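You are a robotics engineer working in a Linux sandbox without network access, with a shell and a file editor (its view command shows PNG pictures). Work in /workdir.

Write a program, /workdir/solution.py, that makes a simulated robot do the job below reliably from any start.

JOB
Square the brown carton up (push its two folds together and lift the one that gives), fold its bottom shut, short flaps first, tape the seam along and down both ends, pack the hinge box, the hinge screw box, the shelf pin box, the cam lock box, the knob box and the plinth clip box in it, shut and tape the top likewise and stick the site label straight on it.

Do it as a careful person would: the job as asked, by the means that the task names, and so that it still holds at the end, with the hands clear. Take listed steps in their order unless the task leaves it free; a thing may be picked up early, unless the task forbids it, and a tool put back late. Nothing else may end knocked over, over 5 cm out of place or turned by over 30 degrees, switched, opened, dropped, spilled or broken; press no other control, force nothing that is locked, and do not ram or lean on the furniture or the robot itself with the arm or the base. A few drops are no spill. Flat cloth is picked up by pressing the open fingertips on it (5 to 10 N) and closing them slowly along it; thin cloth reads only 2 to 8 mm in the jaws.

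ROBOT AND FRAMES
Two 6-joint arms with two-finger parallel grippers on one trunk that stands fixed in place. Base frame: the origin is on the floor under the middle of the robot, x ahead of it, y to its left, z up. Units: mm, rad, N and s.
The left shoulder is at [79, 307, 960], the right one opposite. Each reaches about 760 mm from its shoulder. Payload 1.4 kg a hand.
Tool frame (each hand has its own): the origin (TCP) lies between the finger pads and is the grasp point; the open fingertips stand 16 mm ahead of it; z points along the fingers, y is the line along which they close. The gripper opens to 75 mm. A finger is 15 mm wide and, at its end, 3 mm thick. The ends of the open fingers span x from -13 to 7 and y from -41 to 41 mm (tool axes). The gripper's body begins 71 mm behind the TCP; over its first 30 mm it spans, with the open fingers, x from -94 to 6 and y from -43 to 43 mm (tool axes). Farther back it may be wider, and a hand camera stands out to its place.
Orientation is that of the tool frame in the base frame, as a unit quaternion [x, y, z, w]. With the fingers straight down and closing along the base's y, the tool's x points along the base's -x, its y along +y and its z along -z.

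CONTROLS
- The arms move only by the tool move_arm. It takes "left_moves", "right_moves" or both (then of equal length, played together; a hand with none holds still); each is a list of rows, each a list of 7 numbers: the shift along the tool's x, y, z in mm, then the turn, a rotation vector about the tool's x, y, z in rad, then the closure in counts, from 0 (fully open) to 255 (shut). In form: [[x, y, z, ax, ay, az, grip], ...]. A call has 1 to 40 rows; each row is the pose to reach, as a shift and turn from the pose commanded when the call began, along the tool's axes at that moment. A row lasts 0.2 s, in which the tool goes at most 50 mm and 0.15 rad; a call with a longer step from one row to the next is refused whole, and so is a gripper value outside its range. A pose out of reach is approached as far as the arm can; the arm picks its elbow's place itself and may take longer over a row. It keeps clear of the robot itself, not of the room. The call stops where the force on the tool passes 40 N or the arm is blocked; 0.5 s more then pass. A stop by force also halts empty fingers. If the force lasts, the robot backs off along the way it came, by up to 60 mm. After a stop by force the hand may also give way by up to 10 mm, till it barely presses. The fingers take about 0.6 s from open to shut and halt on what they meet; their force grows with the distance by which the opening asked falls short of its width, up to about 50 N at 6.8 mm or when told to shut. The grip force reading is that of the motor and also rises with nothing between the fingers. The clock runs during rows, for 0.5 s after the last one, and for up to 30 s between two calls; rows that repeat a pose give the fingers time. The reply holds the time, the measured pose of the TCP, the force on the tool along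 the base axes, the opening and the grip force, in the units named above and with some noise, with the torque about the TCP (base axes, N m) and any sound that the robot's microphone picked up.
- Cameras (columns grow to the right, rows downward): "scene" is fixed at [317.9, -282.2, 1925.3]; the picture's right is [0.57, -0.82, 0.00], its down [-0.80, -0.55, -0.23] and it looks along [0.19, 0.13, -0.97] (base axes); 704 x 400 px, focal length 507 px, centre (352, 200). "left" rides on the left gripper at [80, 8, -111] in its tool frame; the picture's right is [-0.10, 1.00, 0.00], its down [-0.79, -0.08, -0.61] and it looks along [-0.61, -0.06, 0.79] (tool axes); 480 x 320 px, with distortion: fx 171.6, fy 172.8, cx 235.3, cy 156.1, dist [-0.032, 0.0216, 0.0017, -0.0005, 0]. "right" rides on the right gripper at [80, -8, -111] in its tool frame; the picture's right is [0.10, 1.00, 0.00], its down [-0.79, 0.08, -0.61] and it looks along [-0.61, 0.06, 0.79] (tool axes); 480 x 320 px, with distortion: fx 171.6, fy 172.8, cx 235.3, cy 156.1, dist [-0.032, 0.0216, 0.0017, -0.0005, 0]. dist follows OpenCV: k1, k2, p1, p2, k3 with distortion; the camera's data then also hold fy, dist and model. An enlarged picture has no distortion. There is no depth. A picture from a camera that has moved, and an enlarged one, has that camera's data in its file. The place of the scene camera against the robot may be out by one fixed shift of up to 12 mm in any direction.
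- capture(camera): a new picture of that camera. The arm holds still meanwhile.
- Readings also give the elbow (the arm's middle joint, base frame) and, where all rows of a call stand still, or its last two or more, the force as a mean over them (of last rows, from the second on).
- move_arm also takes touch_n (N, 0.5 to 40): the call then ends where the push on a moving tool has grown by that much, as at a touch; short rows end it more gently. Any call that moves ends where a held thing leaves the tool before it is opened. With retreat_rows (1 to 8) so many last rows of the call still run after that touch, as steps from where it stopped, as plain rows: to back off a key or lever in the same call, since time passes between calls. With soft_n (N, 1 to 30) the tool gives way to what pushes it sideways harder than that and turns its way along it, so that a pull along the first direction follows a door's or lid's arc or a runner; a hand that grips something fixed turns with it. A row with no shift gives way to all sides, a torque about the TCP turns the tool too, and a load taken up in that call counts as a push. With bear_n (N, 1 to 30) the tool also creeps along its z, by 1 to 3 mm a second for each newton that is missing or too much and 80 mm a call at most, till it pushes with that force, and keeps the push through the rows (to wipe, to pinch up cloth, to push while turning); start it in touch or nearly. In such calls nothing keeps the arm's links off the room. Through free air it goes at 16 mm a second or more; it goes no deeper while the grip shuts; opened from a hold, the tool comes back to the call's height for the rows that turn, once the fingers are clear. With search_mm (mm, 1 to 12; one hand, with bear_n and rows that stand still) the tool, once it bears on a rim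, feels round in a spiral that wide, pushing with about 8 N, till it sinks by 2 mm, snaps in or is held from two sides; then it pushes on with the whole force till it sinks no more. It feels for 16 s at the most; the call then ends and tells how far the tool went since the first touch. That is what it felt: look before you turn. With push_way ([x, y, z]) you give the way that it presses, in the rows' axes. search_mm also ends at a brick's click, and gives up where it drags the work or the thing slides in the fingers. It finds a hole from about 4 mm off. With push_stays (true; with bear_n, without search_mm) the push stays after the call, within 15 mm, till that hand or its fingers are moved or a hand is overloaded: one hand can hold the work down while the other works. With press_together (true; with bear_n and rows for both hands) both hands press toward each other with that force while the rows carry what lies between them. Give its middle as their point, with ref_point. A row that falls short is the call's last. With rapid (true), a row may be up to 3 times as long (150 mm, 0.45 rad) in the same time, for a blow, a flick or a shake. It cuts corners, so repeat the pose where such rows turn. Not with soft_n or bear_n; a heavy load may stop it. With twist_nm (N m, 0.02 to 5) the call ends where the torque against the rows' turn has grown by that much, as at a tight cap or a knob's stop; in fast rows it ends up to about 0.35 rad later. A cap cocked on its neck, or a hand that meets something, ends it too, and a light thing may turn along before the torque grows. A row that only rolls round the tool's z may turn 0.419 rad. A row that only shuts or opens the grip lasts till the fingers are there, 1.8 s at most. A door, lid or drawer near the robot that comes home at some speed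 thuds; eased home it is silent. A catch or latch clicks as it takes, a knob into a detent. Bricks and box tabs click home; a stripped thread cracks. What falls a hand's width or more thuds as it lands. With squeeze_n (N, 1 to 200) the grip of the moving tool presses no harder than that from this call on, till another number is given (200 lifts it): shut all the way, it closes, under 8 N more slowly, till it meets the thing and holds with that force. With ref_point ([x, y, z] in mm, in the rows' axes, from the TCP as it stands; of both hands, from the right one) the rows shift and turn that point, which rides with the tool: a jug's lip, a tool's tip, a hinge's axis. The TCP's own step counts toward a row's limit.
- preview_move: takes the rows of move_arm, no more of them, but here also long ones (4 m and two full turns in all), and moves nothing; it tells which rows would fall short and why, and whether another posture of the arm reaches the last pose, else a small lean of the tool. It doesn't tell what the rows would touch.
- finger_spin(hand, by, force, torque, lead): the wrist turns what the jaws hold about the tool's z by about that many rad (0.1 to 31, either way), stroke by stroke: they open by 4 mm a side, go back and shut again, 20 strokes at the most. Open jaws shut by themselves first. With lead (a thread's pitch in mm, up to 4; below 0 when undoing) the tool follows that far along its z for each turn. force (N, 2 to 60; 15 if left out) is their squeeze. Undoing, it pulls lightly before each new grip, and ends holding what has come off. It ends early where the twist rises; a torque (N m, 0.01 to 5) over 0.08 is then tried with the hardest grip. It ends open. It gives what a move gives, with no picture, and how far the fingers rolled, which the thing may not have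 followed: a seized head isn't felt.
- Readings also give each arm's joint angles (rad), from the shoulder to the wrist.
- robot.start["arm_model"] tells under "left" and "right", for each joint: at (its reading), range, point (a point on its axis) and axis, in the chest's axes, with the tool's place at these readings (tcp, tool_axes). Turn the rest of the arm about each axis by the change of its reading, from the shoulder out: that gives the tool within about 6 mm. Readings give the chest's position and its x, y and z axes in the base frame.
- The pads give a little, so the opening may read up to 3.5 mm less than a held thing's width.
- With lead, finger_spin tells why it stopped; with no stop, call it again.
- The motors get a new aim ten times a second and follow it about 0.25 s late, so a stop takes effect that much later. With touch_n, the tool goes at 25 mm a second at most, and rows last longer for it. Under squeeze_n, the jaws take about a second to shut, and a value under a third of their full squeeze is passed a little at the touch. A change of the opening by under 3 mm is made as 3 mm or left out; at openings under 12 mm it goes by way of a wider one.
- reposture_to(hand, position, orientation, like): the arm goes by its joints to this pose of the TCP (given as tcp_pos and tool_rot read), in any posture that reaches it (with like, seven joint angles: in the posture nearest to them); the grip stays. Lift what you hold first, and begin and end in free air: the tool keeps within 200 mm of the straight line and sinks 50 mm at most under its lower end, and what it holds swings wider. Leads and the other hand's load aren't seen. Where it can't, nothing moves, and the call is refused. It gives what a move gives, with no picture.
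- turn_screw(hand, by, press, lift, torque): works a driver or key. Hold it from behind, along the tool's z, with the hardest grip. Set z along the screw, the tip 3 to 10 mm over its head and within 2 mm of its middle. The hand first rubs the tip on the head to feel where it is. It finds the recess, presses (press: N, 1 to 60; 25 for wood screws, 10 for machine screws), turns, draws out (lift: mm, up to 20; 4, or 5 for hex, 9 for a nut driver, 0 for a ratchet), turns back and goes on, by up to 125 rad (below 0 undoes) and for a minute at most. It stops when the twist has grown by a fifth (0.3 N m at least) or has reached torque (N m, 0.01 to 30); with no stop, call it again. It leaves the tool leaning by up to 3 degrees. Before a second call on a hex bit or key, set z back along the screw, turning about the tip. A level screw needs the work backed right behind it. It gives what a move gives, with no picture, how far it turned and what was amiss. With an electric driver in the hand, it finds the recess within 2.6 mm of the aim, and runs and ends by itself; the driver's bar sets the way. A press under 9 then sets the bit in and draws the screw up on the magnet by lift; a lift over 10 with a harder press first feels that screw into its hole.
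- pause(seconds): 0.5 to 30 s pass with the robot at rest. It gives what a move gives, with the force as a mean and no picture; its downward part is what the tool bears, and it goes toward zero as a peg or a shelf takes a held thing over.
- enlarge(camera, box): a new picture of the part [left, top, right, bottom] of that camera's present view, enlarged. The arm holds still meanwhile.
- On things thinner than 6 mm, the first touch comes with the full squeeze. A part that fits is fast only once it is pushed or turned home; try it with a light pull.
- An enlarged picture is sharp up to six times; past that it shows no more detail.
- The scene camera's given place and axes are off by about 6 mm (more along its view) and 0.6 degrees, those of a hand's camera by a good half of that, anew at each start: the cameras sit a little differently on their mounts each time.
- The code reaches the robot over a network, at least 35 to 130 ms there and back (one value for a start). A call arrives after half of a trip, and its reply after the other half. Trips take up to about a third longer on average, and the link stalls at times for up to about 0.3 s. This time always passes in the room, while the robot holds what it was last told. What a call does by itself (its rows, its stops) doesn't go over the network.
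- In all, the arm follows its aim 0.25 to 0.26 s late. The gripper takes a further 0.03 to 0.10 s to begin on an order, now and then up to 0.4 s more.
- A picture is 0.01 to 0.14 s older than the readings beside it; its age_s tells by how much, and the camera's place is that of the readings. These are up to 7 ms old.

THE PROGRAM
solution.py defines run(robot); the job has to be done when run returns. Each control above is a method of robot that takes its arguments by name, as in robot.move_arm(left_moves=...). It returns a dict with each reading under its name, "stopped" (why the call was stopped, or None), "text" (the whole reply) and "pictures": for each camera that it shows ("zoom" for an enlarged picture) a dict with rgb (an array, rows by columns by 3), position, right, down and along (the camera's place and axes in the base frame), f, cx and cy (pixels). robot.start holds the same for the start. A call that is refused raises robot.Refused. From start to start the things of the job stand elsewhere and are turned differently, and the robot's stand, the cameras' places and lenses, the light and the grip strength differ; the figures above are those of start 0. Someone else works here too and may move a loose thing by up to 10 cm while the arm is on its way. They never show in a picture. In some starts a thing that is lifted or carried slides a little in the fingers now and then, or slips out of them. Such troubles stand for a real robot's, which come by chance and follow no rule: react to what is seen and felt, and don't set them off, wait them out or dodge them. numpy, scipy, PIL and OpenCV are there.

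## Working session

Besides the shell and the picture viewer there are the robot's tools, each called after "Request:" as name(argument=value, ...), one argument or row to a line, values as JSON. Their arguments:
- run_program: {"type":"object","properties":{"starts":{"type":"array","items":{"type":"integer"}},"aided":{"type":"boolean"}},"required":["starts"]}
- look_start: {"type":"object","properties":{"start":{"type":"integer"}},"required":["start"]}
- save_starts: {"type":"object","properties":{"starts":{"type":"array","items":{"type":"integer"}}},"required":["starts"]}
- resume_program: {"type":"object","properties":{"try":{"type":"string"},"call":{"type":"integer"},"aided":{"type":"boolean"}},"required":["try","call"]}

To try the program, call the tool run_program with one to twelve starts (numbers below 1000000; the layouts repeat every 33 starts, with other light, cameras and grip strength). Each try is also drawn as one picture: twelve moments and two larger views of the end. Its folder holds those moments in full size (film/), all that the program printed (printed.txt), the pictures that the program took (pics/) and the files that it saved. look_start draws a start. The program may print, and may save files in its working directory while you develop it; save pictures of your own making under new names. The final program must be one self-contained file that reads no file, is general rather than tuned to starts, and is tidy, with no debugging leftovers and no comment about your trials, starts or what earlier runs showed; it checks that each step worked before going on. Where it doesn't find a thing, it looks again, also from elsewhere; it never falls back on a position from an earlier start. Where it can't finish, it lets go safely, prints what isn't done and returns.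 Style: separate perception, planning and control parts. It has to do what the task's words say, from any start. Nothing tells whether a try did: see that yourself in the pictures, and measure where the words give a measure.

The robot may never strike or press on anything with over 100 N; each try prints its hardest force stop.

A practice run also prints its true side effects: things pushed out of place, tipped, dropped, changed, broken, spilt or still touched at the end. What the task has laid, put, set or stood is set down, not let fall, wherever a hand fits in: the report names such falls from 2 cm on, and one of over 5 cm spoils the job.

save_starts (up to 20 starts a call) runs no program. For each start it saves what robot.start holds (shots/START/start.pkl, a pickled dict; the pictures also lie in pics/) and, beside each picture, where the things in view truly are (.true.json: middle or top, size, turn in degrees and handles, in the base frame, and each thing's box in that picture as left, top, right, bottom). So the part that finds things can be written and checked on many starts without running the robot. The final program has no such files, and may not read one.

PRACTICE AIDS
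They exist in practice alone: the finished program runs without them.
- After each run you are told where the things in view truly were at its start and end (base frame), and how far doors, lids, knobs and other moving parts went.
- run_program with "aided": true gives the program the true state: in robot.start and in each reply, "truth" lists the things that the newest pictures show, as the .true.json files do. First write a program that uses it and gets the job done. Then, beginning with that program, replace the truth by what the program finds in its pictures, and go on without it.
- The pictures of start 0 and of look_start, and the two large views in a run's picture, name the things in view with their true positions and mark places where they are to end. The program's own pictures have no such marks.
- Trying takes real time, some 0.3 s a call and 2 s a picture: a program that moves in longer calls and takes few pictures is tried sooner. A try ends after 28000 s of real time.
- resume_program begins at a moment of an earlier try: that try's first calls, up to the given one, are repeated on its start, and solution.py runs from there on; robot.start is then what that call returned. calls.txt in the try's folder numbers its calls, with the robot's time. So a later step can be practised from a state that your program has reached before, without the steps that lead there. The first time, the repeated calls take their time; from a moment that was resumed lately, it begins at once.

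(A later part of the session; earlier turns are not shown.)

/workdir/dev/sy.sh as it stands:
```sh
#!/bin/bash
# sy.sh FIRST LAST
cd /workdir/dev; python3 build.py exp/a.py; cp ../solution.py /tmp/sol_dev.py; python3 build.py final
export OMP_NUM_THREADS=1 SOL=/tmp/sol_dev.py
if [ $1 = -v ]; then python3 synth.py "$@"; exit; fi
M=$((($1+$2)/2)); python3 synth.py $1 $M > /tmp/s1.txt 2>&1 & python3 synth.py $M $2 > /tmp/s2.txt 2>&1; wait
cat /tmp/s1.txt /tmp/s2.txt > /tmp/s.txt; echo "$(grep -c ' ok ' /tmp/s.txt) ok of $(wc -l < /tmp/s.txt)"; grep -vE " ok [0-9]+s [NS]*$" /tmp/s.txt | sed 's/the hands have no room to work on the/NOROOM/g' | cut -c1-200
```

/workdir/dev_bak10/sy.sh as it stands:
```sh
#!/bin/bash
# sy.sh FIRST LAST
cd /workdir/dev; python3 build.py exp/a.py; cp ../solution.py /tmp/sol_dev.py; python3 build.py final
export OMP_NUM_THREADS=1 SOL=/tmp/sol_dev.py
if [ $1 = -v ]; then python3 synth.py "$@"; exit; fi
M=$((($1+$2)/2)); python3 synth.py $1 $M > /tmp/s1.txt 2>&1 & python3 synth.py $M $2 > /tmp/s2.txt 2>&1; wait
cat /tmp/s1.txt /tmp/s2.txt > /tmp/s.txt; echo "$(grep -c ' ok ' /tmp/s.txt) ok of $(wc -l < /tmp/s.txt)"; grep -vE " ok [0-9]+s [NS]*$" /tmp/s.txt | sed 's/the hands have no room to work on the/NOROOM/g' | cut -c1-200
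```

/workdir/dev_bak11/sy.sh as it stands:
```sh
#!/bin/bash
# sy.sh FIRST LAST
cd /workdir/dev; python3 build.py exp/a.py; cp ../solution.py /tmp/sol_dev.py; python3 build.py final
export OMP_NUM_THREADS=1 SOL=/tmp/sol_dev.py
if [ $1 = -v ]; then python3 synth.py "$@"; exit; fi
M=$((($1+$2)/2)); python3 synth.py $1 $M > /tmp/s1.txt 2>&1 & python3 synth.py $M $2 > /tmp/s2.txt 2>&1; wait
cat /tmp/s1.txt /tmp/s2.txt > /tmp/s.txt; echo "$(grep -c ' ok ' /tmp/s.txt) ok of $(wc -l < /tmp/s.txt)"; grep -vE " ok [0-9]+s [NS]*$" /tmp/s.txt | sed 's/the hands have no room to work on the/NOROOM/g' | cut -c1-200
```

```bash
cd /workdir/dev; cat p_skills.py
```

```text
# ======================================================================================
# Control: the steps of the job
# ======================================================================================

class Skill:
    """What all steps of the job have in common."""

    def __init__(self, job):
        self.job, self.rig, self.world, self.eyes, self.planner = job, job.rig, job.world, job.eyes, job.planner
        self.carton, self.gun, self.left, self.right = job.world.carton, job.world.gun, job.rig.left, job.rig.right

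    def approach(self, thing, *manoeuvres, among_boxes=False):
        """Go to where the manoeuvres begin, look at the thing once more and shift them to match."""
        before, middle = thing.place, thing.corners().mean(0)
        log('plan', *map(dm, manoeuvres))  # dev
        if ease_of_all(*manoeuvres) < 0:
            raise Trouble(f"the hands have no room to work on the {thing.name}")
        self.line_up(manoeuvres, middle)
        stood = [hand.aim for hand in self.rig.hands.values()]
        self.eyes.find(thing)
        shift, angle = before.gap(thing.place)
        if shift > 12 or angle > 6 * DEG:
            raise Trouble(f"the {thing.name} is not where it was")
        if among_boxes and self.eyes.boxes_moved():
            raise Trouble("a box is not where it was")
        if stood != [hand.aim for hand in self.rig.hands.values()]:
            self.line_up(manoeuvres, middle)
        return [each.varied(frame=thing.place @ before.inv() @ each.frame) for each in manoeuvres]

    def line_up(self, manoeuvres, point):
        """Take the hands to where the manoeuvres begin; an idle hand gives way and watches a point."""
        first, second = (self.rig.hands[side] for side in (manoeuvres[0].side, other(manoeuvres[0].side)))
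        if not second.busy:
            self.eyes.give_way(second, point, manoeuvres[0].balls(first.arm))
        for manoeuvre in manoeuvres:
            self.rig.travel(self.rig.hands[manoeuvre.side], manoeuvre.outline()[0], self.world.blocks())

    def together(self, plans, speed, steps_of):
        self.rig.move(speed, settle=2, **{plan.side: steps_of(plan) for plan in plans})

    def slide(self, thing, *plans):
        """Press fingertips on a thing and draw it over the table."""
        plans = self.approach(thing, *plans)
        self.together(plans, 60, lambda plan: [plan.at(0, 0), plan.at(0, 0, 6)])
        self.together(plans, 60, lambda plan: [plan.at(0, 0, 6, 1.7), plan.at(1, 0, 6, 2.3)])
        thing.place = plans[0].goal @ plans[0].frame.inv() @ thing.place
        self.together(plans, 60, lambda plan: [plan.at(1, 0, 6), plan.at(1, 0), plan.at(1, 50)])

    def look_at_carton(self, spread_doubt=1.0, flap_doubt=3.0, **expected):
        """Locate the carton, whose spread and flaps may differ by so many degrees from what is expected."""
        vars(self.carton).update(expected, doubt=np.append(spread_doubt, np.broadcast_to(flap_doubt, 4)) * DEG)
        self.eyes.find(self.carton)
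        self.carton.doubt = np.minimum(self.carton.doubt, 3 * DEG)
        carton_truth()  # dev

    def pinch(self, hand, step, way_back, squeeze=Grasp.squeeze):
        """Shut the fingers on a flap; a stiff one that is bent forces a light grip open."""
        self.rig.move(20, settle=4, squeeze_n=squeeze, **{hand.side: step})
        if not 1.5 < hand.gap < 7:
            self.rig.move(100, **{hand.side: [40.0, 40.0, *way_back]})
            raise Trouble("the fingers missed the flap")

    def pick(self, thing, grasp, up):
        """Take hold of a thing and lift it; returns the grasp as it was made."""
        return self.lift(thing, self.seize(thing, grasp), up)

    def seize(self, thing, grasp):
        grasp, = self.approach(thing, grasp)
        hand = self.rig.hands[grasp.side]
        self.rig.move(60, settle=1, **{hand.side: grasp.at(0, grasp.opening)})
        self.rig.move(15, settle=4, squeeze_n=grasp.squeeze, **{hand.side: grasp.at(0, SHUT)})
        if not hand.holds(thing):
            self.rig.move(**{hand.side: [grasp.opening] * 3 + grasp.outline()[:1]})
            raise Trouble(f"the fingers did not close on the {thing.name} as they should")
        thing.taken_from, thing.loose = thing.home, False
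        hand.take(thing, grasp)
        return grasp

    def lift(self, thing, grasp, up):
        hand = self.rig.hands[grasp.side]
        self.rig.move(70, **{hand.side: grasp.at(up, SHUT)})
        st('lifted', [hand.side])  # dev
        if not hand.holds(thing):
            raise Trouble(f"the {thing.name} slipped out of the fingers")
        return grasp

    def put(self, thing, grasp):
        """From above the grasp's frame: set the thing down there, rise and see that it lies there."""
        hand = self.rig.hands[grasp.side]
        self.rig.move(70, settle=2, **{hand.side: grasp.at(-1, SHUT)})
        hand.set_free()
        thing.loose, thing.place = True, grasp.frame
        self.rig.move(**{hand.side: [grasp.at(0, SHUT), *[grasp.opening] * 3, grasp.outline()[0]]})
        self.eyes.find(thing)

    def bring(self, thing, grasp):
        self.rig.travel(self.rig.hands[grasp.side], grasp.at(grasp.rise, SHUT), self.world.blocks())
        self.put(thing, grasp)

    def recover(self, hands):
        """After a trouble: stop pushing, back off, and put what is still held back where it was taken."""
        for hand in hands:
            if hand.thing and not hand.holds(hand.thing):
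                hand.thing.fell(hand.place_of_load(self.world.height))
                hand.set_free()
        self.rig.stop_pushing(hands)
        empty = [hand for hand in hands if not hand.thing]
        for hand in empty:
            self.rig.let_go(hand)
        for hand in hands:
            if hand.thing:
                self.put_back(hand, empty)

    def put_back(self, hand, idle_hands):
        """Put what a hand holds where it was taken, or else lower it till it rests on something."""
        for _ in range(2):
            with contextlib.suppress(Trouble):
                self.bring(hand.thing, hand.grasp)
            if not hand.thing:
                return
            self.eyes.clear_away(idle_hands)
        with contextlib.suppress(Trouble):
            drop = hand.at.p[2] - self.world.height - 25
            self.rig.move(25, touch_n=12, **{hand.side: hand.at.moved(-EZ * drop)})
        hand.thing.fell(hand.place_of_load(self.world.height))
        self.rig.let_go(hand)


class Squarer(Skill):
    """Opens the flat carton into a square tube."""

    def __init__(self, job):
        super().__init__(job)
        self.height, self.push, self.good_enough = 8.5, 18.0, Planner.GOOD

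    def square(self):
        while self.carton.spread < Carton.STILL_FLAT and self.make_room():
            pass
        anchor, fork, _ = self.planner.squaring()
        fork, anchor = self.approach(self.carton, fork, anchor, among_boxes=True)
        self.rig.move(80, left=anchor.landing(), right=fork.entry())
        if self.carton.spread < Carton.STILL_FLAT:
            self.pop(anchor, fork)
        self.overbend(anchor, fork)
        self.look_at_carton(15)
        if self.carton.spread < 82 * DEG:
            raise Trouble("the carton springs back")

    def look_again(self):
        """After a trouble the carton may stand open by any angle."""
        self.carton.doubt = vec(10, 1, 1, 1, 1) * DEG
        self.carton.other_states = [self.carton.opened(spread * DEG, 0) for spread in (2, 20, 40, 65, 90)]
        self.eyes.find(self.carton)
        self.carton.doubt = np.minimum(self.carton.doubt, 2 * DEG)

    def make_room(self):
        """Move the gun and the flat carton if the hands need it; True if the carton should be judged again."""
        gun_place, carton_place = self.planner.making_room(self.good_enough)
        if gun_place:
            self.job.taper.lay_gun(gun_place)
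        if carton_place:
            self.slide(self.carton, *self.planner.sliding(carton_place))
            self.look_at_carton(1, 0.5)
        self.good_enough /= 3
        return carton_place and self.good_enough > 0.04

    def bend(self, anchor, fork, spreads, **state):
        pushes = [max(0.0, fork.force(spread)[0] - 1.5) for spread in spreads]
        self.rig.move(80, settle=2, left=[anchor.at(0, 0, push, 8, **state) for push in pushes],
                      right=[fork.on(spread, shifted=state.get("shifted", 0), down=1) for spread in spreads])

    def pop(self, anchor, fork):
        """Push the two folds together and lift the right one; what is felt sets the next attempt."""
        _, y, z = self.meet_fold(fork)
        self.rig.move(60, left=anchor.at(0, 0, 7, 9), right=fork.at(y, z, 9))
        flat = self.span()
        log('   flat', flat, fork.frame.inv() @ self.right.at @ Fork.PAD_END, fork.frame.inv() @ self.left.at @ TIP_CORNER)  # dev
        if flat > 385:
            self.rig.move(60, settle=5, left=[anchor.at(0, 0, push - 1, 10) for push in (9, self.push)],
                          right=[fork.at(y, z + 24, push, 0.5 - push / 18) for push in (9, self.push)])
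        if self.span() < 380:
            self.height -= 1.5
            raise Trouble("a finger slipped over the fold")
        self.bend(anchor, fork, (20, 28, 36, 45))
        log('   span', flat - self.span())  # dev
        if not 7 < flat - self.span() < 32:
            self.height, self.push = self.height + 0.9, min(self.push + 4, 26)
            raise Trouble("the carton did not open")
        vars(self.carton).update(vars(self.carton.opened(40 * DEG, 0)))

    def span(self):
        return np.linalg.norm(self.right.at @ Fork.PAD_END - self.left.at @ TIP_CORNER)

    def meet_fold(self, fork):
        """Feel for the table, then bring the fingertip against the end of the fold; returns where it is."""
        def tip_after(*points):
            self.rig.move(40, settle=2, right=[fork.at(*point) for point in points])
            return fork.frame.inv() @ self.right.at @ Fork.PAD_END

        wanted = tip_after((-306, 8), (-306, -3, 0, -3))[2] + self.height
        aimed = 2 * wanted - tip_after((-306, wanted), (-297, wanted))[2]
        return tip_after((-280, aimed))

    def overbend(self, anchor, fork):
        """Bend the walls well past square, since they spring back."""
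        spread = max(75.0, self.carton.spread / DEG)
        self.bend(anchor, fork, np.linspace(self.carton.spread / DEG, spread, 5))
        fork = fork.seated(self.right.at, spread)
        vars(self.carton).update(vars(self.carton.opened(88 * DEG, fork.shift)))
        self.rig.move(40, 0.2, left=anchor.shifting(),
                      right=[fork.on(spread, 0.8, share, down=1) for share in (0, 0, 0.8, 1, 1)])
        self.bend(anchor, fork, (90, 100, 108), shifted=1, clear=1)
        fork = fork.seated(self.right.at, 108)
        self.rig.move(150, left=[anchor.at(0, 0, 0, 5, 1, 1), *anchor.leaving()], right=fork.on(108, 0.4, 1, down=6))
        self.rig.move(80, settle=30, right=[fork.on(each, 0.4, 1, down=5) for each in (115, 123, 131, 139)])
        easing = (135, 0), (120, 0), (105, 2), (90, 8), (85, 50)
        self.rig.move(80, right=[fork.on(each, 0, 1, off) for each, off in easing])


class Turner(Skill):
    """Stands the carton up and lays it down."""

    def stand_up(self):
        if not self.carton.lying:
            return
        plan, = self.approach(self.carton, self.planner.standing_up(self.carton), among_boxes=True)
        self.carton.other_states = [self.carton.supposed(lying=False, place=plan.frame.stepped(plan.landing))]
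        self.rig.move(100, right=plan.entry() + plan.hooking())
        self.pinch(self.right, plan.pinch(), plan.hooking()[::-1] + plan.entry()[::-1], 25)
        self.expect(self.carton.supposed(lying=False, place=plan.goal.stepped(plan.landing)))
        self.rig.move(120, settle=3, right=plan.carrying())
        self.rig.move(35, settle=2, right=plan.tipping())
        self.rig.move(80, right=plan.leaving())
        self.look_at_carton(8, 10)
        if self.carton.lying:
            raise Trouble("the carton did not stand up")

    def lay_down(self):
        if self.carton.lying:
            return
        plans = self.approach(self.carton, *self.planner.laying_down(), among_boxes=True)
        self.together(plans, 40, lambda plan: [plan.at(0, 0, off=12), plan.at(0, 0, off=-2), plan.at(0, 0, push=6)])
        self.expect(self.carton.laid_down(plans[0].goal))
        self.together(plans, 100, lambda plan: plan.lifting(6))
        st('hang'); peek()  # dev
        self.together(plans, 80, lambda plan: plan.lowering(6))
        self.together(plans, 80, lambda plan: [plan.at(1, 90), plan.at(1, 90, off=40)])
        self.look_at_carton(2, 5)
        if not self.carton.lying:
            raise Trouble("the carton did not lie down")

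    def expect(self, state):
        """The carton should get into this state, but it may stay as it is."""
        vars(self.carton).update(vars(state), other_states=(self.carton.supposed(),))

    def straighten(self):
        """Draw the standing carton back to its work place if it has strayed from there."""
        drag = self.planner.dragging()
        if drag and drag.ease > 0.2:
            drag, = self.approach(self.carton, drag)
            hand, goal = self.rig.hands[drag.side], drag.at(1, 0, SHUT).pose
            self.rig.move(100, **{hand.side: drag.at(0, 0, 45)})
            self.pinch(hand, drag.at(0, 0, SHUT), drag.outline()[:1])
            self.rig.move(40, 0.2, settle=2, **{hand.side: goal})
            self.rig.move(40, 0.2, settle=2, **{hand.side: goal @ hand.at.inv() @ goal})
            self.carton.place = drag.goal @ drag.frame.inv() @ self.carton.place
            self.rig.move(120, **{hand.side: [goal, 45.0, 45.0, drag.outline()[-1]]})
            self.look_at_carton(3, 5)


class Folder(Skill):
    """Folds the flaps of the end that faces up, the short ones first."""

    BENT, TUCKING_SQUEEZE = 25, 32

    def look_again(self):
        """After a trouble, long flaps that nothing holds have sprung back, and any flap may be partly bent."""
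        self.eyes.look_from_elsewhere(self.carton.top().p, 400)
        if self.carton.taped:
            return self.look_at_carton()
        held = self.carton.flaps[2:] / DEG
        rests = [(angle, *[38] * int(angle < self.BENT)) for angle in held - 37 * (held > 62)]
        self.tell_apart([*itertools.product(*rests), held], 6, 12)
        if self.carton.flaps[2:].max() < self.BENT * DEG:
            self.eyes.see_short_flaps()

    def tell_apart(self, cases, spread_doubt, flap_doubt):
        """Locate the carton, whose long flaps stand at about the angles of one of these cases, the likeliest first."""
        doubt = vec(spread_doubt, 3, 3, flap_doubt, flap_doubt)
        likeliest, *others = (np.append(self.carton.flaps[:2], vec(*angles) * DEG) for angles in cases)
        others = [self.carton.supposed(flaps=flaps, doubt=doubt * DEG) for flaps in others]
        self.look_at_carton(spread_doubt, doubt[1:], flaps=likeliest, other_states=others)
< truncated lines 295-409 >
...))])
        self.rig.move(100, left=[20.0, 20.0, flap.outline()[-1]])
        self.expect(Carton.RIGHT, 84)
        near, far = self.carton.flaps[2:] / DEG
        self.tell_apart([(near, 40), (near, far)], 4, 10)
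        self.check_bent(Carton.FAR)

    def shut(self):
        """Bring both long flaps down; the left hand stays pressing them."""
        if self.carton.flaps[2:].min() > 72 * DEG:
            press, = self.approach(self.carton, Press(self.carton.top()))
            self.rig.move(100, settle=1, left=press.outline())
        else:
            clasp, press = self.clasp(), Press(self.carton.top())
            self.rig.travel(self.left, press.at(40), self.world.blocks())
            self.rig.move(100, settle=1, left=press.outline()[1:], right=[clasp.at(0, force, 45) for force in (19, 0)])
            self.rig.move(right=clasp.at(60, 0, 45))
        self.left.busy, self.right.busy = True, False
        st('pressed', ['left']); log('   press', press.frame.inv() @ self.left.at @ TIP_CORNER); peek()  # dev
        if (press.frame.inv() @ self.left.at @ TIP_CORNER)[2] > 10:
            raise Trouble("the long flaps do not lie flat")

    def clasp(self):
        """The right hand takes both long flaps down and holds them flat; the left one helps if they stand high."""
        clasp = self.planner.suit(Clasp(self.carton.top()), self.carton)
        if self.carton.flaps[2:].min() > 46 * DEG:
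            clasp, = self.approach(self.carton, clasp)
            self.rig.move(60, right=[clasp.at(*row) for row in ((48, 0), (30, 6), (17, 12))])
        else:
            clasp = self.hand_over(*self.approach(self.carton, clasp, self.long_flap(NearFlap, Carton.NEAR)))
        self.rig.move(60, settle=1, right=clasp.at(0, 19, 45))
        st('flat')  # dev
        self.right.busy = True
        self.look_at_carton(3, 2, flaps=np.full(4, math.pi / 2))
        if self.eyes.long_flap_stands():
            raise Trouble("a long flap got away")
        return clasp

    def hand_over(self, clasp, flap):
        """The left hand folds the near flap and lets go when the right hand bears on both long flaps."""
        self.take_flap(flap)
        self.bend(self.left, flap.bending(flap.start, flap.end), 80)
        self.left.busy, self.carton.flaps[Carton.NEAR] = True, flap.end * DEG
        self.look_at_carton(3, 2)
        self.left.busy = False
        clasp = self.planner.suit(Clasp(self.carton.top(), roll=clasp.roll, slant=0.3), self.carton)
        self.rig.travel(self.right, clasp.at(100), self.world.blocks())
        self.rig.move(60, settle=2, right=[clasp.at(*row) for row in ((48, 0), (32, 6), (17, 8))])
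        st('clasp'); peek()  # dev
        self.rig.move(100, left=[flap.at(flap.end), 20.0, flap.outline()[-1]], right=clasp.at(17, 14))
        return clasp


class Taper(Skill):
    """Handles the tape gun."""

    seen_in_hand = None

    def lay_gun(self, goal):
        carry = self.pick(self.gun, self.planner.carrying_gun(goal), 18).laying()
        self.rig.move(80, right=carry.at(18, SHUT))
        self.put(self.gun, carry)

    def park_gun(self):
        for _ in range(3):
            if place := self.planner.gun_parking():
                self.lay_gun(place)
            if not place or self.planner.holding_gun(self.gun.place).ease > 0.3:
                break
        self.gun.fallen = False

    def retrieve_gun(self):
        if self.gun.fallen:
            self.eyes.find(self.gun)
            self.park_gun()

    def return_gun(self):
        self.retrieve_gun()
        self.lay_gun(self.planner.gun_return())
        shift, angle = self.gun.place.gap(self.gun.home)
        if shift > 43 or angle > 26 * DEG:
            raise Trouble("the tape gun does not lie as it was found")

    def tape(self):
        hold = self.job.persist(self.take_gun, functools.partial(self.eyes.find, self.gun))
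        stroke, steady = self.start_strip(hold)
        stroke = self.lead(stroke, Stroke.FIRST_CORNER, Stroke.FIRST_HALF[0])
        stroke, first_laid = self.roll(stroke, Stroke.FIRST_HALF, -EZ * Stroke.TOP_PUSH)
        self.carton.taped |= self.rig.heard.count("rip") >= 3
        if not self.carton.taped:
            raise Trouble("the tape did not stick to the flaps")
        self.rig.move(120, settle=1, left=steady.entry())
        stroke, second_laid = self.roll(stroke, Stroke.SECOND_HALF, -EZ * Stroke.TOP_PUSH)
        stroke = self.lead(stroke, Stroke.LAST_CORNER, Stroke.SINKING[0])
        stroke, end_laid = self.roll(stroke, Stroke.SINKING, -EY * Stroke.WALL_PUSH)
        self.rig.move(60, right=[stroke.at(*row) for row in Stroke.CUTTING])
        self.carton.sealed = first_laid and second_laid and end_laid
        self.rig.move(100, right=[stroke.at(*row) for row in Stroke.LEAVING])
        self.rig.move(120, left=[steady.at(0), steady.at(60)])
        self.left.busy = False
        self.bring(self.gun, hold)
        if not self.carton.sealed:
            raise Trouble("the strip of tape has a gap")

    def take_gun(self):
        self.retrieve_gun()
        if self.planner.holding_gun(self.gun.place).ease < 0.3:
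            self.park_gun()
        hold = self.seize(self.gun, self.planner.holding_gun(self.gun.place))
        self.seen_in_hand = self.eyes.gun_in_hand(hold.grasp().inv())
        self.lift(self.gun, hold, hold.rise)
        self.line_up([self.planner.taping(hold.grasp())], self.carton.top().p)
        return hold

    def present_grasp(self, grasp):
        """The grasp, changed by as much as the gun has slid in the fingers since it was last seen."""
        before, self.seen_in_hand = self.seen_in_hand, self.eyes.gun_in_hand(self.seen_in_hand)
        return grasp @ before @ self.seen_in_hand.inv()

    def start_strip(self, hold):
        """Tape the right wall; returns the stroke and the way to steady the carton for its second half."""
        self.approach(self.carton, self.planner.taping(hold.grasp()))
        stroke = self.planner.taping(self.present_grasp(hold.grasp()))
        steady = self.planner.steadying(stroke, self.carton)
        log('plan', dm(stroke), dm(steady))  # dev
        if min(stroke.ease, steady.ease + 0.5) < 0:
            raise Trouble("the hands have no room to run the tape")
        self.rig.move(60, right=[stroke.outline()[0], stroke.at(*Stroke.RISING[0])])
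        stroke, laid = self.roll(stroke, Stroke.RISING, EY * Stroke.WALL_PUSH)
        if not laid:
            raise Trouble("the tape did not stick")
        return stroke, steady

    def lead(self, stroke, rows, landing):
        """Take the roller round a corner; returns the stroke suited to where the gun and the carton then are."""
        self.rig.move(60, settle=1, right=[self.right.at, *(stroke.at(*row) for row in rows)])
        stroke = stroke.varied(grasp=self.present_grasp(stroke.grasp))
        _, yielded, higher = self.carton.top().inv() @ stroke.frame.p
        if abs(yielded) > 8:
            self.look_at_carton()
            stroke = stroke.varied(frame=self.carton.top().moved(EZ * higher))
        self.rig.move(60, right=[stroke.at(*rows[-1]), stroke.at(*landing)])
        return stroke

    def roll(self, stroke, rows, force):
        """Roll along a face, trimming the aim of the soft arm.

        Returns the stroke shifted to where the face was felt, and whether tape was heard to run out unbroken.
        """
        way, trim = force / np.linalg.norm(force), np.zeros(3)
        self.rig.heard.clear()
        for row in rows:
            self.rig.move(60, right=stroke.at(*row, force, trim))
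            error = stroke.roller(self.right.at) - (0, *row[:2])
            log('   roller', row, 'arms', round(Obstacles(STAND[:1], self.left.balls()).gaps(self.right.balls()[:-14]).min()), round(Obstacles(STAND[:1], self.left.balls()).gaps(self.right.balls()[-14:]).min()), I(error), 'trim', I(trim), 'push', stroke.frame.R.T @ self.right.push(stroke.grasp.inv() @ Gun.ROLLER))  # dev
            if np.abs(error).max() > 24:
                raise Trouble("the gun's roller has lost its way")
            stroke = stroke.varied(frame=stroke.frame.stepped(way * np.clip(error @ way, -8, 4)))
            trim = trim - 0.5 * (error - way * (error @ way))
        return stroke, "rip" in self.rig.heard and "snap" not in self.rig.heard


class Packer(Skill):
    """Puts the boxes into the carton."""

    box = tried = tried_at = blocked = None

    def pack(self):
        for _ in range(4 * len(self.world.boxes)):
            if not self.world.loose_boxes():
                return
            self.job.persist(self.pack_next, self.look_again, 7)
        raise Trouble("a box cannot be got into the carton")

    def look_again(self):
        """The box that was being handled may have fallen into the carton, onto its end or against another."""
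        box = self.box
        if box.loose and self.carton.surrounds(box.place.p):
            box.loose = False
        elif box.loose:
            self.find_box()
            for _ in range(2):
                if box.height > box.length:
                    self.job.persist(self.topple, self.find_box)
                    self.find_box()
            box.failures = () if self.has_moved() else (*box.failures, self.tried)
        self.eyes.boxes_moved()

    def has_moved(self):
        return self.box.place.gap(self.tried_at)[0] > 20

    def find_box(self):
        def stir():
            self.eyes.glimpse(self.box)
            self.topple()

        self.job.persist(functools.partial(self.eyes.find, self.box), stir)

    def topple(self):
        sweep = self.planner.sweeping(self.box)
        log('plan', dm(sweep), sweep.side, sweep.course, I(self.box.place.p))  # dev
        if sweep.ease > 0:
            self.line_up([sweep], self.box.place.p)
            self.rig.move(60, **{sweep.side: sweep.outline()[1:]})
            self.box.place = self.box.place.moved(50 * vec(cos(sweep.course), sin(sweep.course), 0))

    def pack_next(self):
        """Stow the next box, or bring it to a place from which it can be stowed."""
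        if not self.world.loose_boxes():
            return
        grasp, *laying = self.planner.next_box()
        self.box, self.tried, self.tried_at = grasp.box, type(grasp), grasp.box.place
        if isinstance(grasp, Nudge):
            self.nudge(grasp)
        elif laying:
            hand, idle = self.rig.hands[grasp.side], self.rig.hands[other(grasp.side)]
            self.eyes.give_way(idle, laying[0].frame.p, np.vstack([each.balls(hand.arm) for each in (grasp, *laying)]))
            self.pick(grasp.box, grasp, grasp.rise)
            self.bring(grasp.box, *laying)
        else:
            self.stow(self.pick(grasp.box, grasp, grasp.rise))

    def nudge(self, plan):
        self.slide(self.box, plan)
        self.eyes.find(self.box)
        if not self.has_moved():
            raise Trouble(f"the {self.box.name} did not slide")
        self.box.failures = ()

    def stow(self, grasp):
        box, opening = grasp.box, grasp.box.width + 6
        box.failures = ()
        stow, = self.job.persist(lambda: self.approach(self.carton, self.planner.stowing(grasp)))
        self.rig.move(120, right=stow.at(45, SHUT))
        self.rig.move(50, settle=1, right=stow.at(-3, SHUT))
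        st('down', ['right']); log('   off', stow.frame.R.T @ (self.right.at.p - stow.at(0, SHUT).pose.p))  # dev
        if not self.right.holds(box) or self.right.at.gap(stow.at(0, SHUT).pose)[0] > 16:
            self.note_blocked(stow)
            self.rig.move(120, right=[stow.at(45, SHUT), stow.above(SHUT)])
            raise Trouble(f"the {box.name} did not get down to its place in the carton")
        self.right.set_free()
        box.place = stow.frame @ stow.slot
        self.carton.contents += (Filling(*stow.slot.p + EZ * (box.height - 1), box.length),)
        self.rig.move(120, right=[stow.at(0, SHUT), *[opening] * 3, stow.at(45, opening), stow.above(opening)])
        view = self.eyes.view("right"); cv2.imwrite(f'peek_{self.rig.robot.n:04d}.jpg', overlay(view, [b for b in self.world.boxes if not b.loose])); t = self.rig.robot.truth.get(box.name)  # dev
        log('   missing', box.missing_from(view), 'slot', I(box.place.p), round(box.place.yaw / DEG), t and (t['centre'], t['yaw'], t.get('tilt')))  # dev

    def note_blocked(self, stow):
        """A slot that is found blocked twice running counts as filled up to where the box stopped."""
        if self.blocked and self.blocked.gap(stow.slot)[0] < 20:
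            stopped_short = self.right.at.p[2] - stow.at(0, SHUT).pose.p[2]
            self.carton.contents += (Filling(*stow.slot.p + EZ * stopped_short, self.box.length),)
        self.blocked = stow.slot


class Labeller(Skill):
    """Sticks the label on the shut carton."""

    def stick(self):
        label = self.world.label
        if not label.loose:
            return
        grasp, laying = self.planner.labelling()
        hand = self.rig.hands[grasp.side]
        self.pick(label, grasp, grasp.rise)
        laying = self.lined_up(*self.approach(self.carton, laying))
        self.rig.move(40, settle=1, **{hand.side: [laying.outline()[0], *laying.lowering()]})
        hand.set_free()
        st('laid', [hand.side]); peek(laying.frame.p + (0, 0, 75), 100)  # dev
        self.rig.move(40, **{hand.side: [12.0] * 3 + laying.leaving()})

    def lined_up(self, laying):
        """See that the label hangs in the fingers; returns the manoeuvre suited to any slip that is clearly seen."""
        self.rig.hands[laying.side].load = Load()
        expected = laying.frame.stepped(laying.hover())
        hanging = HangingLabel(expected, laying.pitch)
        try:
            self.eyes.find(hanging)
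        except Trouble:
            self.eyes.find(hanging.supposed(enough=0.35))
        slid = expected.inv() @ hanging.place
        slip = vec(*slid.p, slid.yaw)
        slid = Pose.flat(*slip * (np.abs(slip) > (25, 8, 1, 3 * DEG)))
        self.world.label.place = laying.frame
        return laying.varied(frame=expected @ (expected @ slid).inv() @ laying.frame)

    def smooth(self):
        label = self.world.label
        self.eyes.find(label)
        dab, = self.approach(self.carton, self.planner.dabbing())
        self.rig.move(90, right=[*dab.dabs(), dab.outline()[0]])
        self.eyes.watch(self.right, dab.frame.p)
        self.eyes.find(self.carton)
        self.eyes.find(label)
        corners = self.carton.top().inv() @ label.corners()
        askew = abs(wrap(label.place.yaw - self.carton.place.yaw - math.pi / 2, math.pi))
        log('   label', I(corners.mean(0)), askew / DEG, {k: v for k, v in self.rig.robot.truth.get('site label', {}).items() if k != 'box'})  # dev
        if askew > 5 * DEG or np.any(np.abs(corners[:, :2]) > (Carton.HALF_WIDTH + 2, Carton.HALF_LENGTH)):
            print(f"Not done well: the label is {askew / DEG:.0f} degrees askew or reaches over an edge.")
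```

```bash
cd /workdir/dev; cat z_job.py; cat synth.py; cat exp/s.py; sed -n 225,345p e_things.py
```

```text
# ======================================================================================
# The job
# ======================================================================================

class Job:
    """Does the steps in their order, each until it has worked."""

    def __init__(self, robot):
        self.rig, self.world = Rig(robot), World()
        self.eyes = Lookout(self.rig, self.world)
        self.planner = Planner({side: hand.arm for side, hand in self.rig.hands.items()}, self.world)
        self.equip()  # dev
    def equip(self):  # dev
        self.squarer, self.turner, self.taper = Squarer(self), Turner(self), Taper(self)
        self.folder, self.packer, self.labeller = Folder(self), Packer(self), Labeller(self)

    def persist(self, step, look_again=None, attempts=4):
        """Do a step; after a trouble let go, look again and have another go."""
        hands = [hand for hand in self.rig.hands.values() if not hand.busy]
        for left in reversed(range(attempts)):
            try:
                return step()
            except Trouble as trouble:
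                log('TROUBLE', self.rig.robot.n, trouble); peek()  # dev
                Skill(self).recover(hands)
                if not left or any(hand.thing and not hand.holds(hand.thing) for hand in self.rig.hands.values()):
                    raise
                print(f"Trying again, since {trouble}.")
                if isinstance(trouble, Barred):
                    self.eyes.clear_away([hand for hand in hands if not hand.busy])
                if look_again:
                    look_again()

    def set_carton_right(self):
        self.folder.look_again()
        self.persist(self.turner.straighten, self.folder.look_again, 2)

    def seal(self):
        if not self.world.carton.sealed:
            self.turner.straighten()
            self.folder.crease_far_flap()
            self.folder.shut()
            self.taper.tape()

    def withdraw(self):
        self.eyes.clear_away(self.rig.hands.values())

    def steps(self):
        """For each step: what it is for, the step, how to look again after a trouble, and how often to try."""
        turner, folder, taper = self.turner, self.folder, self.taper
        carton, gun, label = (functools.partial(self.eyes.find, thing)
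                              for thing in (self.world.carton, self.world.gun, self.world.label))

        def closing(end):
            folds = folder.bend_short_flaps, folder.tuck_left_flap, folder.crease_far_flap
            return [(f"fold the {end}", turner.straighten, folder.look_again, 3),
                    *((f"fold the {end}", fold, self.set_carton_right, 5) for fold in folds),
                    (f"tape the {end}", self.seal, folder.look_again, 4)]

        return [("find the things", self.eyes.survey, None, 2),
                ("square the carton up", self.squarer.square, self.squarer.look_again, 7),
                ("stand the carton up", turner.stand_up, carton, 4),
                ("lay the tape gun ready", taper.park_gun, gun, 4),
                *closing("bottom"),
                ("lay the tape gun ready", taper.retrieve_gun, gun, 4),
                *(("turn the carton over", step, carton, 4)
                  for step in (turner.lay_down, turner.stand_up, turner.straighten)),
                ("pack the boxes", self.packer.pack, None, 1),
                *closing("top"),
                ("stick the label on", self.labeller.stick, label, 3),
                ("smooth the label down", self.labeller.smooth, carton, 3),
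                ("put the tape gun back", taper.return_gun, gun, 4),
                ("take the hands away", self.withdraw, None, 2)]

    def run(self):
        steps = self.steps()
        for done, (_, *step) in enumerate(steps):
            if not dev_step(self, done, step[0]): continue  # dev
            try:
                self.persist(*step)
            except Exception as trouble:
                log('GAVE UP', self.rig.robot.n, trouble if isinstance(trouble, Trouble) else traceback.format_exc())  # dev
                with contextlib.suppress(Trouble):
                    Skill(self).recover(self.rig.hands.values())
                    self.withdraw()
                undone = dict.fromkeys(purpose for purpose, *_ in steps[done:])
                print(f"Stopped, since {trouble}. Not done: {', '.join(undone)}.")
                return
        print("The carton is packed, taped and labelled.")


def run(robot):
    return begin(robot).run()  # dev
    Job(robot).run()
# synth.py FIRST LAST : dry runs on the known layouts (0..32) and on made-up ones (100 on)
import sys,time,io,contextlib
args=sys.argv[1:]; sys.argv=sys.argv[:1]+['3']
exec(open('/workdir/dev/dry.py').read().split('def survey(s):')[0])
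import cv2,math
DEG=math.pi/180; KNOWN=pickle.load(open('/workdir/dev/worlds.pkl','rb'))
def rect_(p,lo,hi): return (Pose.flat(p[0],p[1],0,p[2])@np.array([(lo[0],lo[1],0),(hi[0],lo[1],0),(hi[0],hi[1],0),(lo[0],hi[1],0)],float))[:,:2].astype('f4')
SIZE={'carton':((-135,-210),(135,210)),'tape gun':((-158,-70),(150,57)),'site label':((-57,-61),(86,61)),'instruction card':((-5,-215),(170,215))}
SIZE.update({k[0]:((-k[2][0]/2,-k[2][1]/2),(k[2][0]/2,k[2][1]/2)) for k in G['Box'].KINDS})
def made_up(seed):
    r=np.random.default_rng(seed); E=r.choice([200,250,300,350]); dy=r.choice([-50,0,50,100])
    T={'carton':(195,-305),'tape gun':(219,-611),'site label':(315,25),'instruction card':(465,-376)}
    T.update({k[0]:p for k,p in zip(G['Box'].KINDS,[(82,120),(82,41),(82,-38),(192,120),(192,41),(192,-38)])})
    T={k:(E+x,dy+y,0) for k,(x,y) in T.items()}
    def move(k,R,A,gap):
        for _ in range(30):
            a=r.uniform(0,7); d=R*math.sqrt(r.uniform()); p=(T[k][0]+d*math.cos(a),T[k][1]+d*math.sin(a),T[k][2]+r.uniform(-A,A)*DEG)
            lo,hi=np.array(SIZE[k]); big=rect_(p,lo-gap,hi+gap)
            if rect_(p,lo,hi)[:,0].min()>E-(0 if 'box' in k else 35) and ('card' in k or math.hypot(p[0]-79,abs(p[1])-307)<690) and all(cv2.intersectConvexConvex(big,rect_(q,*SIZE[j]))[0]<1 for j,q in T.items() if j!=k): T[k]=p; return
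    for k in r.permutation(list(T)): move(k,*((170,180) if 'box' in k else (170,12) if 'card' in k else (80,33)),14)
    if r.uniform()<.7: move(r.choice([k for k in T if 'box' in k or 'gun' in k]),110,0,5)
    return dict(edge=E,things=T)
def layout(n): return KNOWN[n] if n<100 else made_up(n)
def survey(s):
    w=s.world; w.edge=L['edge']
    for t in (w.carton,w.gun,w.label,w.card,*w.boxes): x,y,a=L['things'][t.name]; t.place=Pose.flat(x,y,740,a)
    w.leftmost=max(t.corners()[:,1].max() for t in w.things())
    for h in (s.rig.right,s.rig.left): s.step_aside(h)
    w.surveyed=True
G['Lookout'].survey=survey; G['Lookout'].boxes_moved=G['Lookout'].long_flap_stands=lambda s:False; G['Lookout'].find=lambda *a,**k: None
G['checkpoint']=lambda *a:None
if __name__=='__main__':
  for n in (range(int(args[0]),int(args[1])) if args[0]!='-v' else map(int,args[1:])):
    if n<100 and n not in KNOWN: continue
    L=layout(n); lines=[]; t=time.time()
    G['log']=lambda *a: lines.append(' '.join(f'{x:.2f}' if isinstance(x,float) else str(x) for x in a)) if str(a[0]).strip().startswith(('??','plan','TROUBLE','GAVE')) else None
    with contextlib.redirect_stdout(io.StringIO()): G['run'](Fake())
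    if args[0]=='-v': print(n,L['edge'],{k[:9]:f'{v[0]:.0f},{v[1]:.0f}/{v[2]/DEG:.0f}' for k,v in L['things'].items()}); print(' ; '.join(dict.fromkeys(re.sub(r'TROUBLE \d+','T',l).replace('plan ','') for l in lines))); continue
    low=sorted({(float(e),k) for l in lines for k,e in re.findall(r'(\w+)\([^)]*\) (-?[\d.]+)',l) if float(e)<.25})
    bad=[l for l in lines if l.startswith('GAVE')]; tr=list(dict.fromkeys(l.split(' ',2)[2] for l in lines if l.startswith('TROUBLE')))
    print(n,'FAIL@%d'%G['JOB'].at_step if bad else 'ok',f'{time.time()-t:.0f}s','N'*sum('Nudge' in l for l in lines)+'S'*sum('Slide' in l for l in lines),*[f'{k}{e}' for e,k in low[:3]],*tr,*[b for b in bad if 'Traceback' in b],flush=True)
LAST = 99
        return self.place.stepped((0, 85 * math.cos(self.spread), 0))

    def opened(self, spread, shift):
        """While it lies: how it would be with another spread, and shifted to the right."""
        return self.supposed(spread=spread, place=self.base().stepped((0, -shift - 85 * math.cos(spread), 0)))

    def laid_down(self, edge):
        """How it would lie with its shut end away from the robot and the end of its lowest flap at this frame."""
        return self.supposed(lying=True, taped=False, sealed=False, other_end_shut=True, spread=math.pi - self.spread,
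                             flaps=np.zeros(4), place=edge.stepped((self.FLAP + self.HALF_HEIGHT, 0, 0)))

    def standing(self, place, other_end_shut):
        return self.supposed(lying=False, spread=math.pi / 2, place=place, other_end_shut=other_end_shut)

    def top(self):
        """While it stands: the frame at the middle of the long flaps' creases."""
        return self.place.stepped((0, 0, self.depth() + self.HALF_HEIGHT))

    def crease(self, flap):
        """While it stands: the frame at the middle of a flap's crease, turned like its wall."""
        across, along = self.spans()
        x, y, _ = (along, -along, -across, across)[flap]
        short = flap in (self.LEFT, self.RIGHT)
        return self.top() @ Pose.flat(x, y, -4 * short, (self.spread - math.pi / 2) * short)

    def spans(self):
        """From its middle to the far wall and to the left wall."""
        sine = math.sin(self.spread)
        return vec(2 + 84 * sine, -85 * math.cos(self.spread), 0), EY * (120 + sine)

    def panels(self):
        """Each wall with its two flaps: their frames in that of its place, and two corners of each."""
        across, along = self.spans()
        for centre, half, height, flap in zip((along, -along, -across, across), (across, -across, along, -along),
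                                              (47, 47, 51, 51), self.flaps):
            wall, width = self.middle() @ Pose.aimed(centre, EZ, half), np.linalg.norm(half)
            leaf = (3 - width, -2, 0), (width - 3, 2, self.FLAP)
            yield wall, (-width, -2, -height), (width, 2, height)
            yield wall @ Pose((0, 0, height), turn(EX, flap)), *leaf
            yield wall @ Pose((0, 0, -height), turn(EX, math.pi / (1 + self.other_end_shut))), *leaf

    def solids(self):
        return [frame @ cuboid(low, high) for frame, low, high in self.panels()]

    def blocks(self):
        """Its panels; till it is shut, also its flaps where they would be had they sprung up again."""
        panels = list(self.panels())
        if self.flaps.min() < 80 * DEG and self.flaps.max() > 20 * DEG:
            panels += list(self.supposed(flaps=np.zeros(4)).panels())[1::3]
        return [Block(self.place @ frame, low, high) for frame, low, high in panels]

    def surrounds(self, point):
        return np.all(np.abs(self.place.inv() @ point)[:2] < (self.HALF_WIDTH, self.HALF_LENGTH))

    def screens(self, eye, point):
        """The corners of each panel that may hide a point from an eye."""
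        frames = [(self.place @ frame, cuboid(low, high)) for frame, low, high in self.panels()]
        return [frame @ corners for frame, corners in frames if np.prod((frame.inv() @ [eye, point])[:, 1]) < 0]

    def looks_sprung(self, flap, views):
        """From 0 to 1: how brown it is beyond the shut carton's outline, where this flap would show if it stood up."""
        frame, low, high = list(self.supposed(flaps=np.full(4, 52 * DEG)).panels())[3 * flap + 1]
        shown = [np.zeros(150)]
        for view in views:
            beyond = np.zeros_like(view.hidden)
            fill_hull(beyond, view.project(self.place @ frame @ cuboid(low, high)))
            fill_hull(beyond, view.project(self.supposed(flaps=np.full(4, 78 * DEG)).corners()), 0.0)
            shown.append(self.evidence(view)[beyond > view.hidden])
        return np.concatenate(shown).mean()

    def shown_angle(self, flap, views):
        """The angle at which a flap best fills the brown beyond the rest of the carton; in doubt, the known one."""
        angles = np.append(self.flaps[flap], vec(0, 12, 24, 36, 62) * DEG)
        merits, others = 450.0 * (angles == angles[0]), self.solids()
        del others[3 * flap + 1]
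        for view, brown in self.sights(views):
            scale, rest = view.mm_per_pixel(self.crease(flap).p + EZ * 45), np.zeros_like(brown)
            for solid in others:
                fill_hull(rest, view.project(self.place @ solid))
            beyond = ndimage.maximum_filter(rest, 2 * round(4 / scale) + 1) + view.hidden < 0.5
            for k, angle in enumerate(angles):
                leaf, covered = self.supposed(flaps=np.full(4, angle)).solids()[3 * flap + 1], np.zeros_like(brown)
                fill_hull(covered, view.project(self.place @ leaf))
                merits[k] += np.sum((brown - 0.7) * covered * beyond) * scale ** 2
        return angles[np.argmax(merits)]

    def balls(self):
        """Small balls all over its board, in the base frame."""
        shares = np.array(list(itertools.product(np.linspace(0, 1, 7), [0.5], (0, 0.5, 1))))
        grids = [self.place @ frame @ (low * (1 - shares) + high * shares) for frame, low, high in self.panels()]
        return balls_at(np.vstack(grids), 3.0)

    def fit(self, sights, frame):
        def solids_of(values):
            place = Pose.flat(*values[:2], frame.p[2], values[2])
            return [place @ solid for solid in self.supposed(spread=values[3], flaps=values[4:]).solids()]
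        return fit_shape(sights, solids_of, (*frame.p[:2], frame.yaw, self.spread, *self.flaps),
                         (30, 30, 0.3, *self.doubt), (20, 12, 6, 3), self.spacing)

    def adopt(self, values, height):
        super().adopt(values, height)
        self.spread, self.flaps = values[3], values[4:]


class Gun(Thing):
    """The tape gun, lying on its plate; x runs from its handle to its head."""

    MIDDLE_HEIGHT, HANDLE_Y = 30.0, -20.0
    ROLL, ROLL_RADIUS, ROLLER = vec(31.5, 5, 30), 53.0, vec(136, -55.5, 30)
    WEIGHT, BALANCE = 4.6, vec(10, 0, 30)
    width = 22.0
    colours = ("scarlet", "amber")
    spacing, grid, vaguest, height_doubt = 6.0, 4.0, 2.5, 4.0
    strays, turns = 330, np.arange(-180, 180, 9) * DEG

    def __init__(self):
        roll = np.vstack([ring(self.ROLL_RADIUS, 24) + self.ROLL + EZ * z for z in (-24, 24.5)])
        super().__init__("tape gun", [roll, cuboid((-156, -31, 18), (-31, -9, 45))])

    @classmethod
    def load(cls, place):
```

```bash
cd /workdir/dev; sed -n 293,415p p_skills.py
```

```text
        others = [self.carton.supposed(flaps=flaps, doubt=doubt * DEG) for flaps in others]
        self.look_at_carton(spread_doubt, doubt[1:], flaps=likeliest, other_states=others)

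    def expect(self, flap, angle):
        self.carton.flaps = np.where(np.arange(4) == flap, angle * DEG, self.carton.flaps)

    def check_bent(self, *flaps):
        if not all(map(self.is_bent, flaps)):
            raise Trouble("a flap did not stay bent")

    def is_bent(self, flap):
        return self.carton.flaps[flap] > self.BENT * DEG

    def plan(self, kind, flap, **given):
        return self.planner.suit(kind(self.carton.crease(flap), **given), self.carton)

    def bend_short_flaps(self):
        if self.is_bent(Carton.RIGHT) and self.is_bent(Carton.LEFT):
            return
        right = self.plan(RightFlap, Carton.RIGHT, start=np.clip(self.carton.flaps[Carton.RIGHT] / DEG, 0, self.BENT))
        right, left = self.approach(self.carton, right, self.plan(LeftFlap, Carton.LEFT))
        straddle = self.plan(Straddle, Carton.RIGHT, inward=1)
        log('plan', dm(straddle))  # dev
        if self.is_bent(Carton.RIGHT):
            self.rig.move(80, right=[*straddle.entry(), straddle.bracing()])
        else:
            self.rig.move(100, left=left.backing(), right=right.entry())
            self.bend_right_flap(right)
            self.rig.move(80, right=[*right.leaving(), *straddle.entry(), straddle.bracing()])
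        st('braced'); peek()  # dev
        self.check_depth(straddle, -5 if self.carton.other_end_shut else -18, straddle.leaving())
        self.expect(Carton.RIGHT, 62)
        self.rig.move(100, left=left.rising())
        rows = left.folding()
        self.rig.move(60, settle=3, left=[left.at(*row) for row in rows],
                      right=[straddle.bracing(row[2]) for row in rows])
        st('left flap'); peek()  # dev
        self.expect(Carton.LEFT, 62)
        self.rig.move(100, left=left.leaving(), right=straddle.bracing())
        if not self.carton.other_end_shut:
            self.tuck(straddle, Carton.RIGHT)
        self.rig.move(100, right=straddle.leaving())
        self.look_at_carton(4)
        self.eyes.see_short_flaps()
        self.check_bent(Carton.LEFT, Carton.RIGHT)

    def bend_right_flap(self, plan):
        """Even an attempt that fails leaves the flap leaning more."""
        self.expect(Carton.RIGHT, plan.start + 14)
        self.pinch(self.right, plan.pinch(), plan.entry()[:1])
        self.bend(self.right, plan.bending(), 60, spin=0.4)
        self.rig.move(60, settle=3, right=plan.pushing())
        st('right flap'); peek()  # dev
        self.check_depth(plan, 5, plan.leaving())

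    def check_depth(self, plan, height, way_back):
        """The right fingertips should have got below this height over the crease."""
        if (plan.frame.inv() @ self.right.at @ TIP)[2] > height:
            self.rig.move(80, right=way_back)
            raise Trouble("the right flap did not go down")

    def bend(self, hand, path, speed, **pace):
        """Lead a pinched flap along a path."""
        self.rig.move(speed, **pace, **{hand.side: path})
        st('bent', [hand.side])  # dev
        if hand.gap > 9:
            raise Trouble("the flap has twisted out of the grip")

    def tuck_left_flap(self):
        """Overbend the left flap so that it stays down by itself."""
        straddle, = self.approach(self.carton, self.plan(Straddle, Carton.LEFT, inward=-1))
        self.rig.move(80, right=[straddle.at(*row) for row in Straddle.SQUEEZING[:3]])
        st('straddle', ['right']); peek()  # dev
        self.tuck(straddle, Carton.LEFT)
        self.rig.move(100, right=straddle.leaving())
        self.look_at_carton(4)

    def tuck(self, straddle, flap):
        path = [straddle.at(*row) for row in Straddle.SQUEEZING[3:]]
        self.rig.move(30, settle=5, squeeze_n=self.TUCKING_SQUEEZE, right=path)
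        st('squeezed', ['right']); peek()  # dev
        if self.right.gap > 33:
            self.rig.move(100, right=straddle.leaving())
            raise Trouble("something keeps a short flap from being overbent")
        self.expect(flap, 84)

    def long_flap(self, kind, which):
        return self.plan(kind, which, start=self.carton.flaps[which] / DEG)

    def crease_far_flap(self):
        """Where the right flap can't be overbent, the right hand keeps it down till the far flap reaches over it."""
        if self.is_bent(Carton.FAR):
            return
        flap = self.long_flap(FarFlap, Carton.FAR)
        if self.carton.other_end_shut:
            hold, flap = self.approach(self.carton, self.plan(HoldDown, Carton.RIGHT), flap)
            self.take_flap(flap)
            self.rig.move(60, settle=1, right=[hold.at(35), hold.at(0, 4)])
            self.bend(self.left, flap.bending(flap.start, 45), 80)
            st('far 45'); peek()  # dev
            self.rig.move(100, right=[hold.at(0), hold.at(100)])
            self.finish_crease(flap, 45)
        else:
            self.eyes.watch(self.right, self.carton.top().p)
            flap, = self.approach(self.carton, flap)
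            self.take_flap(flap)
            self.finish_crease(flap, flap.start)

    def take_flap(self, flap):
        self.rig.move(100, left=flap.at(flap.start, 40))
        self.pinch(self.left, flap.at(flap.start), flap.outline()[:1])
        self.rig.move(80, left=flap.at(flap.start, down=10))

    def finish_crease(self, flap, angle):
        self.bend(self.left, flap.bending(angle, 80), 80, settle=3)
        st('80', ['left']); peek()  # dev
        self.rig.move(80, left=[flap.at(each, down=down) for each, down in ((70, 8), (60, 5), (50, 2), (40, 0))])
        self.rig.move(100, left=[20.0, 20.0, flap.outline()[-1]])
        self.expect(Carton.RIGHT, 84)
        near, far = self.carton.flaps[2:] / DEG
        self.tell_apart([(near, 40), (near, far)], 4, 10)
        self.check_bent(Carton.FAR)
```

```bash
cd /workdir/dev; sed -i "s/G\['Lookout'\].boxes_moved=G\['Lookout'\].long_flap_stands=lambda s:False/G['Lookout'].boxes_moved=G['Lookout'].long_flap_stands=G['Lookout'].see_short_flaps=lambda s:False/" synth.py; time ./sy.sh 0 33; grep -n "cp_\|checkpoint" ../runs/131_start138/log.txt | tail -5
```

```text
30 ok of 30
139:== checkpoint 11 call 263 t420 -> stand_up
145:== checkpoint 12 call 278 t442 -> straighten
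146:== checkpoint 13 call 279 t444 -> pack
251:== checkpoint 14 call 470 t746 -> straighten
252:== checkpoint 15 call 471 t748 -> bend_short_flaps
real	3m44.312s
user	7m7.460s
sys	0m1.381s
```

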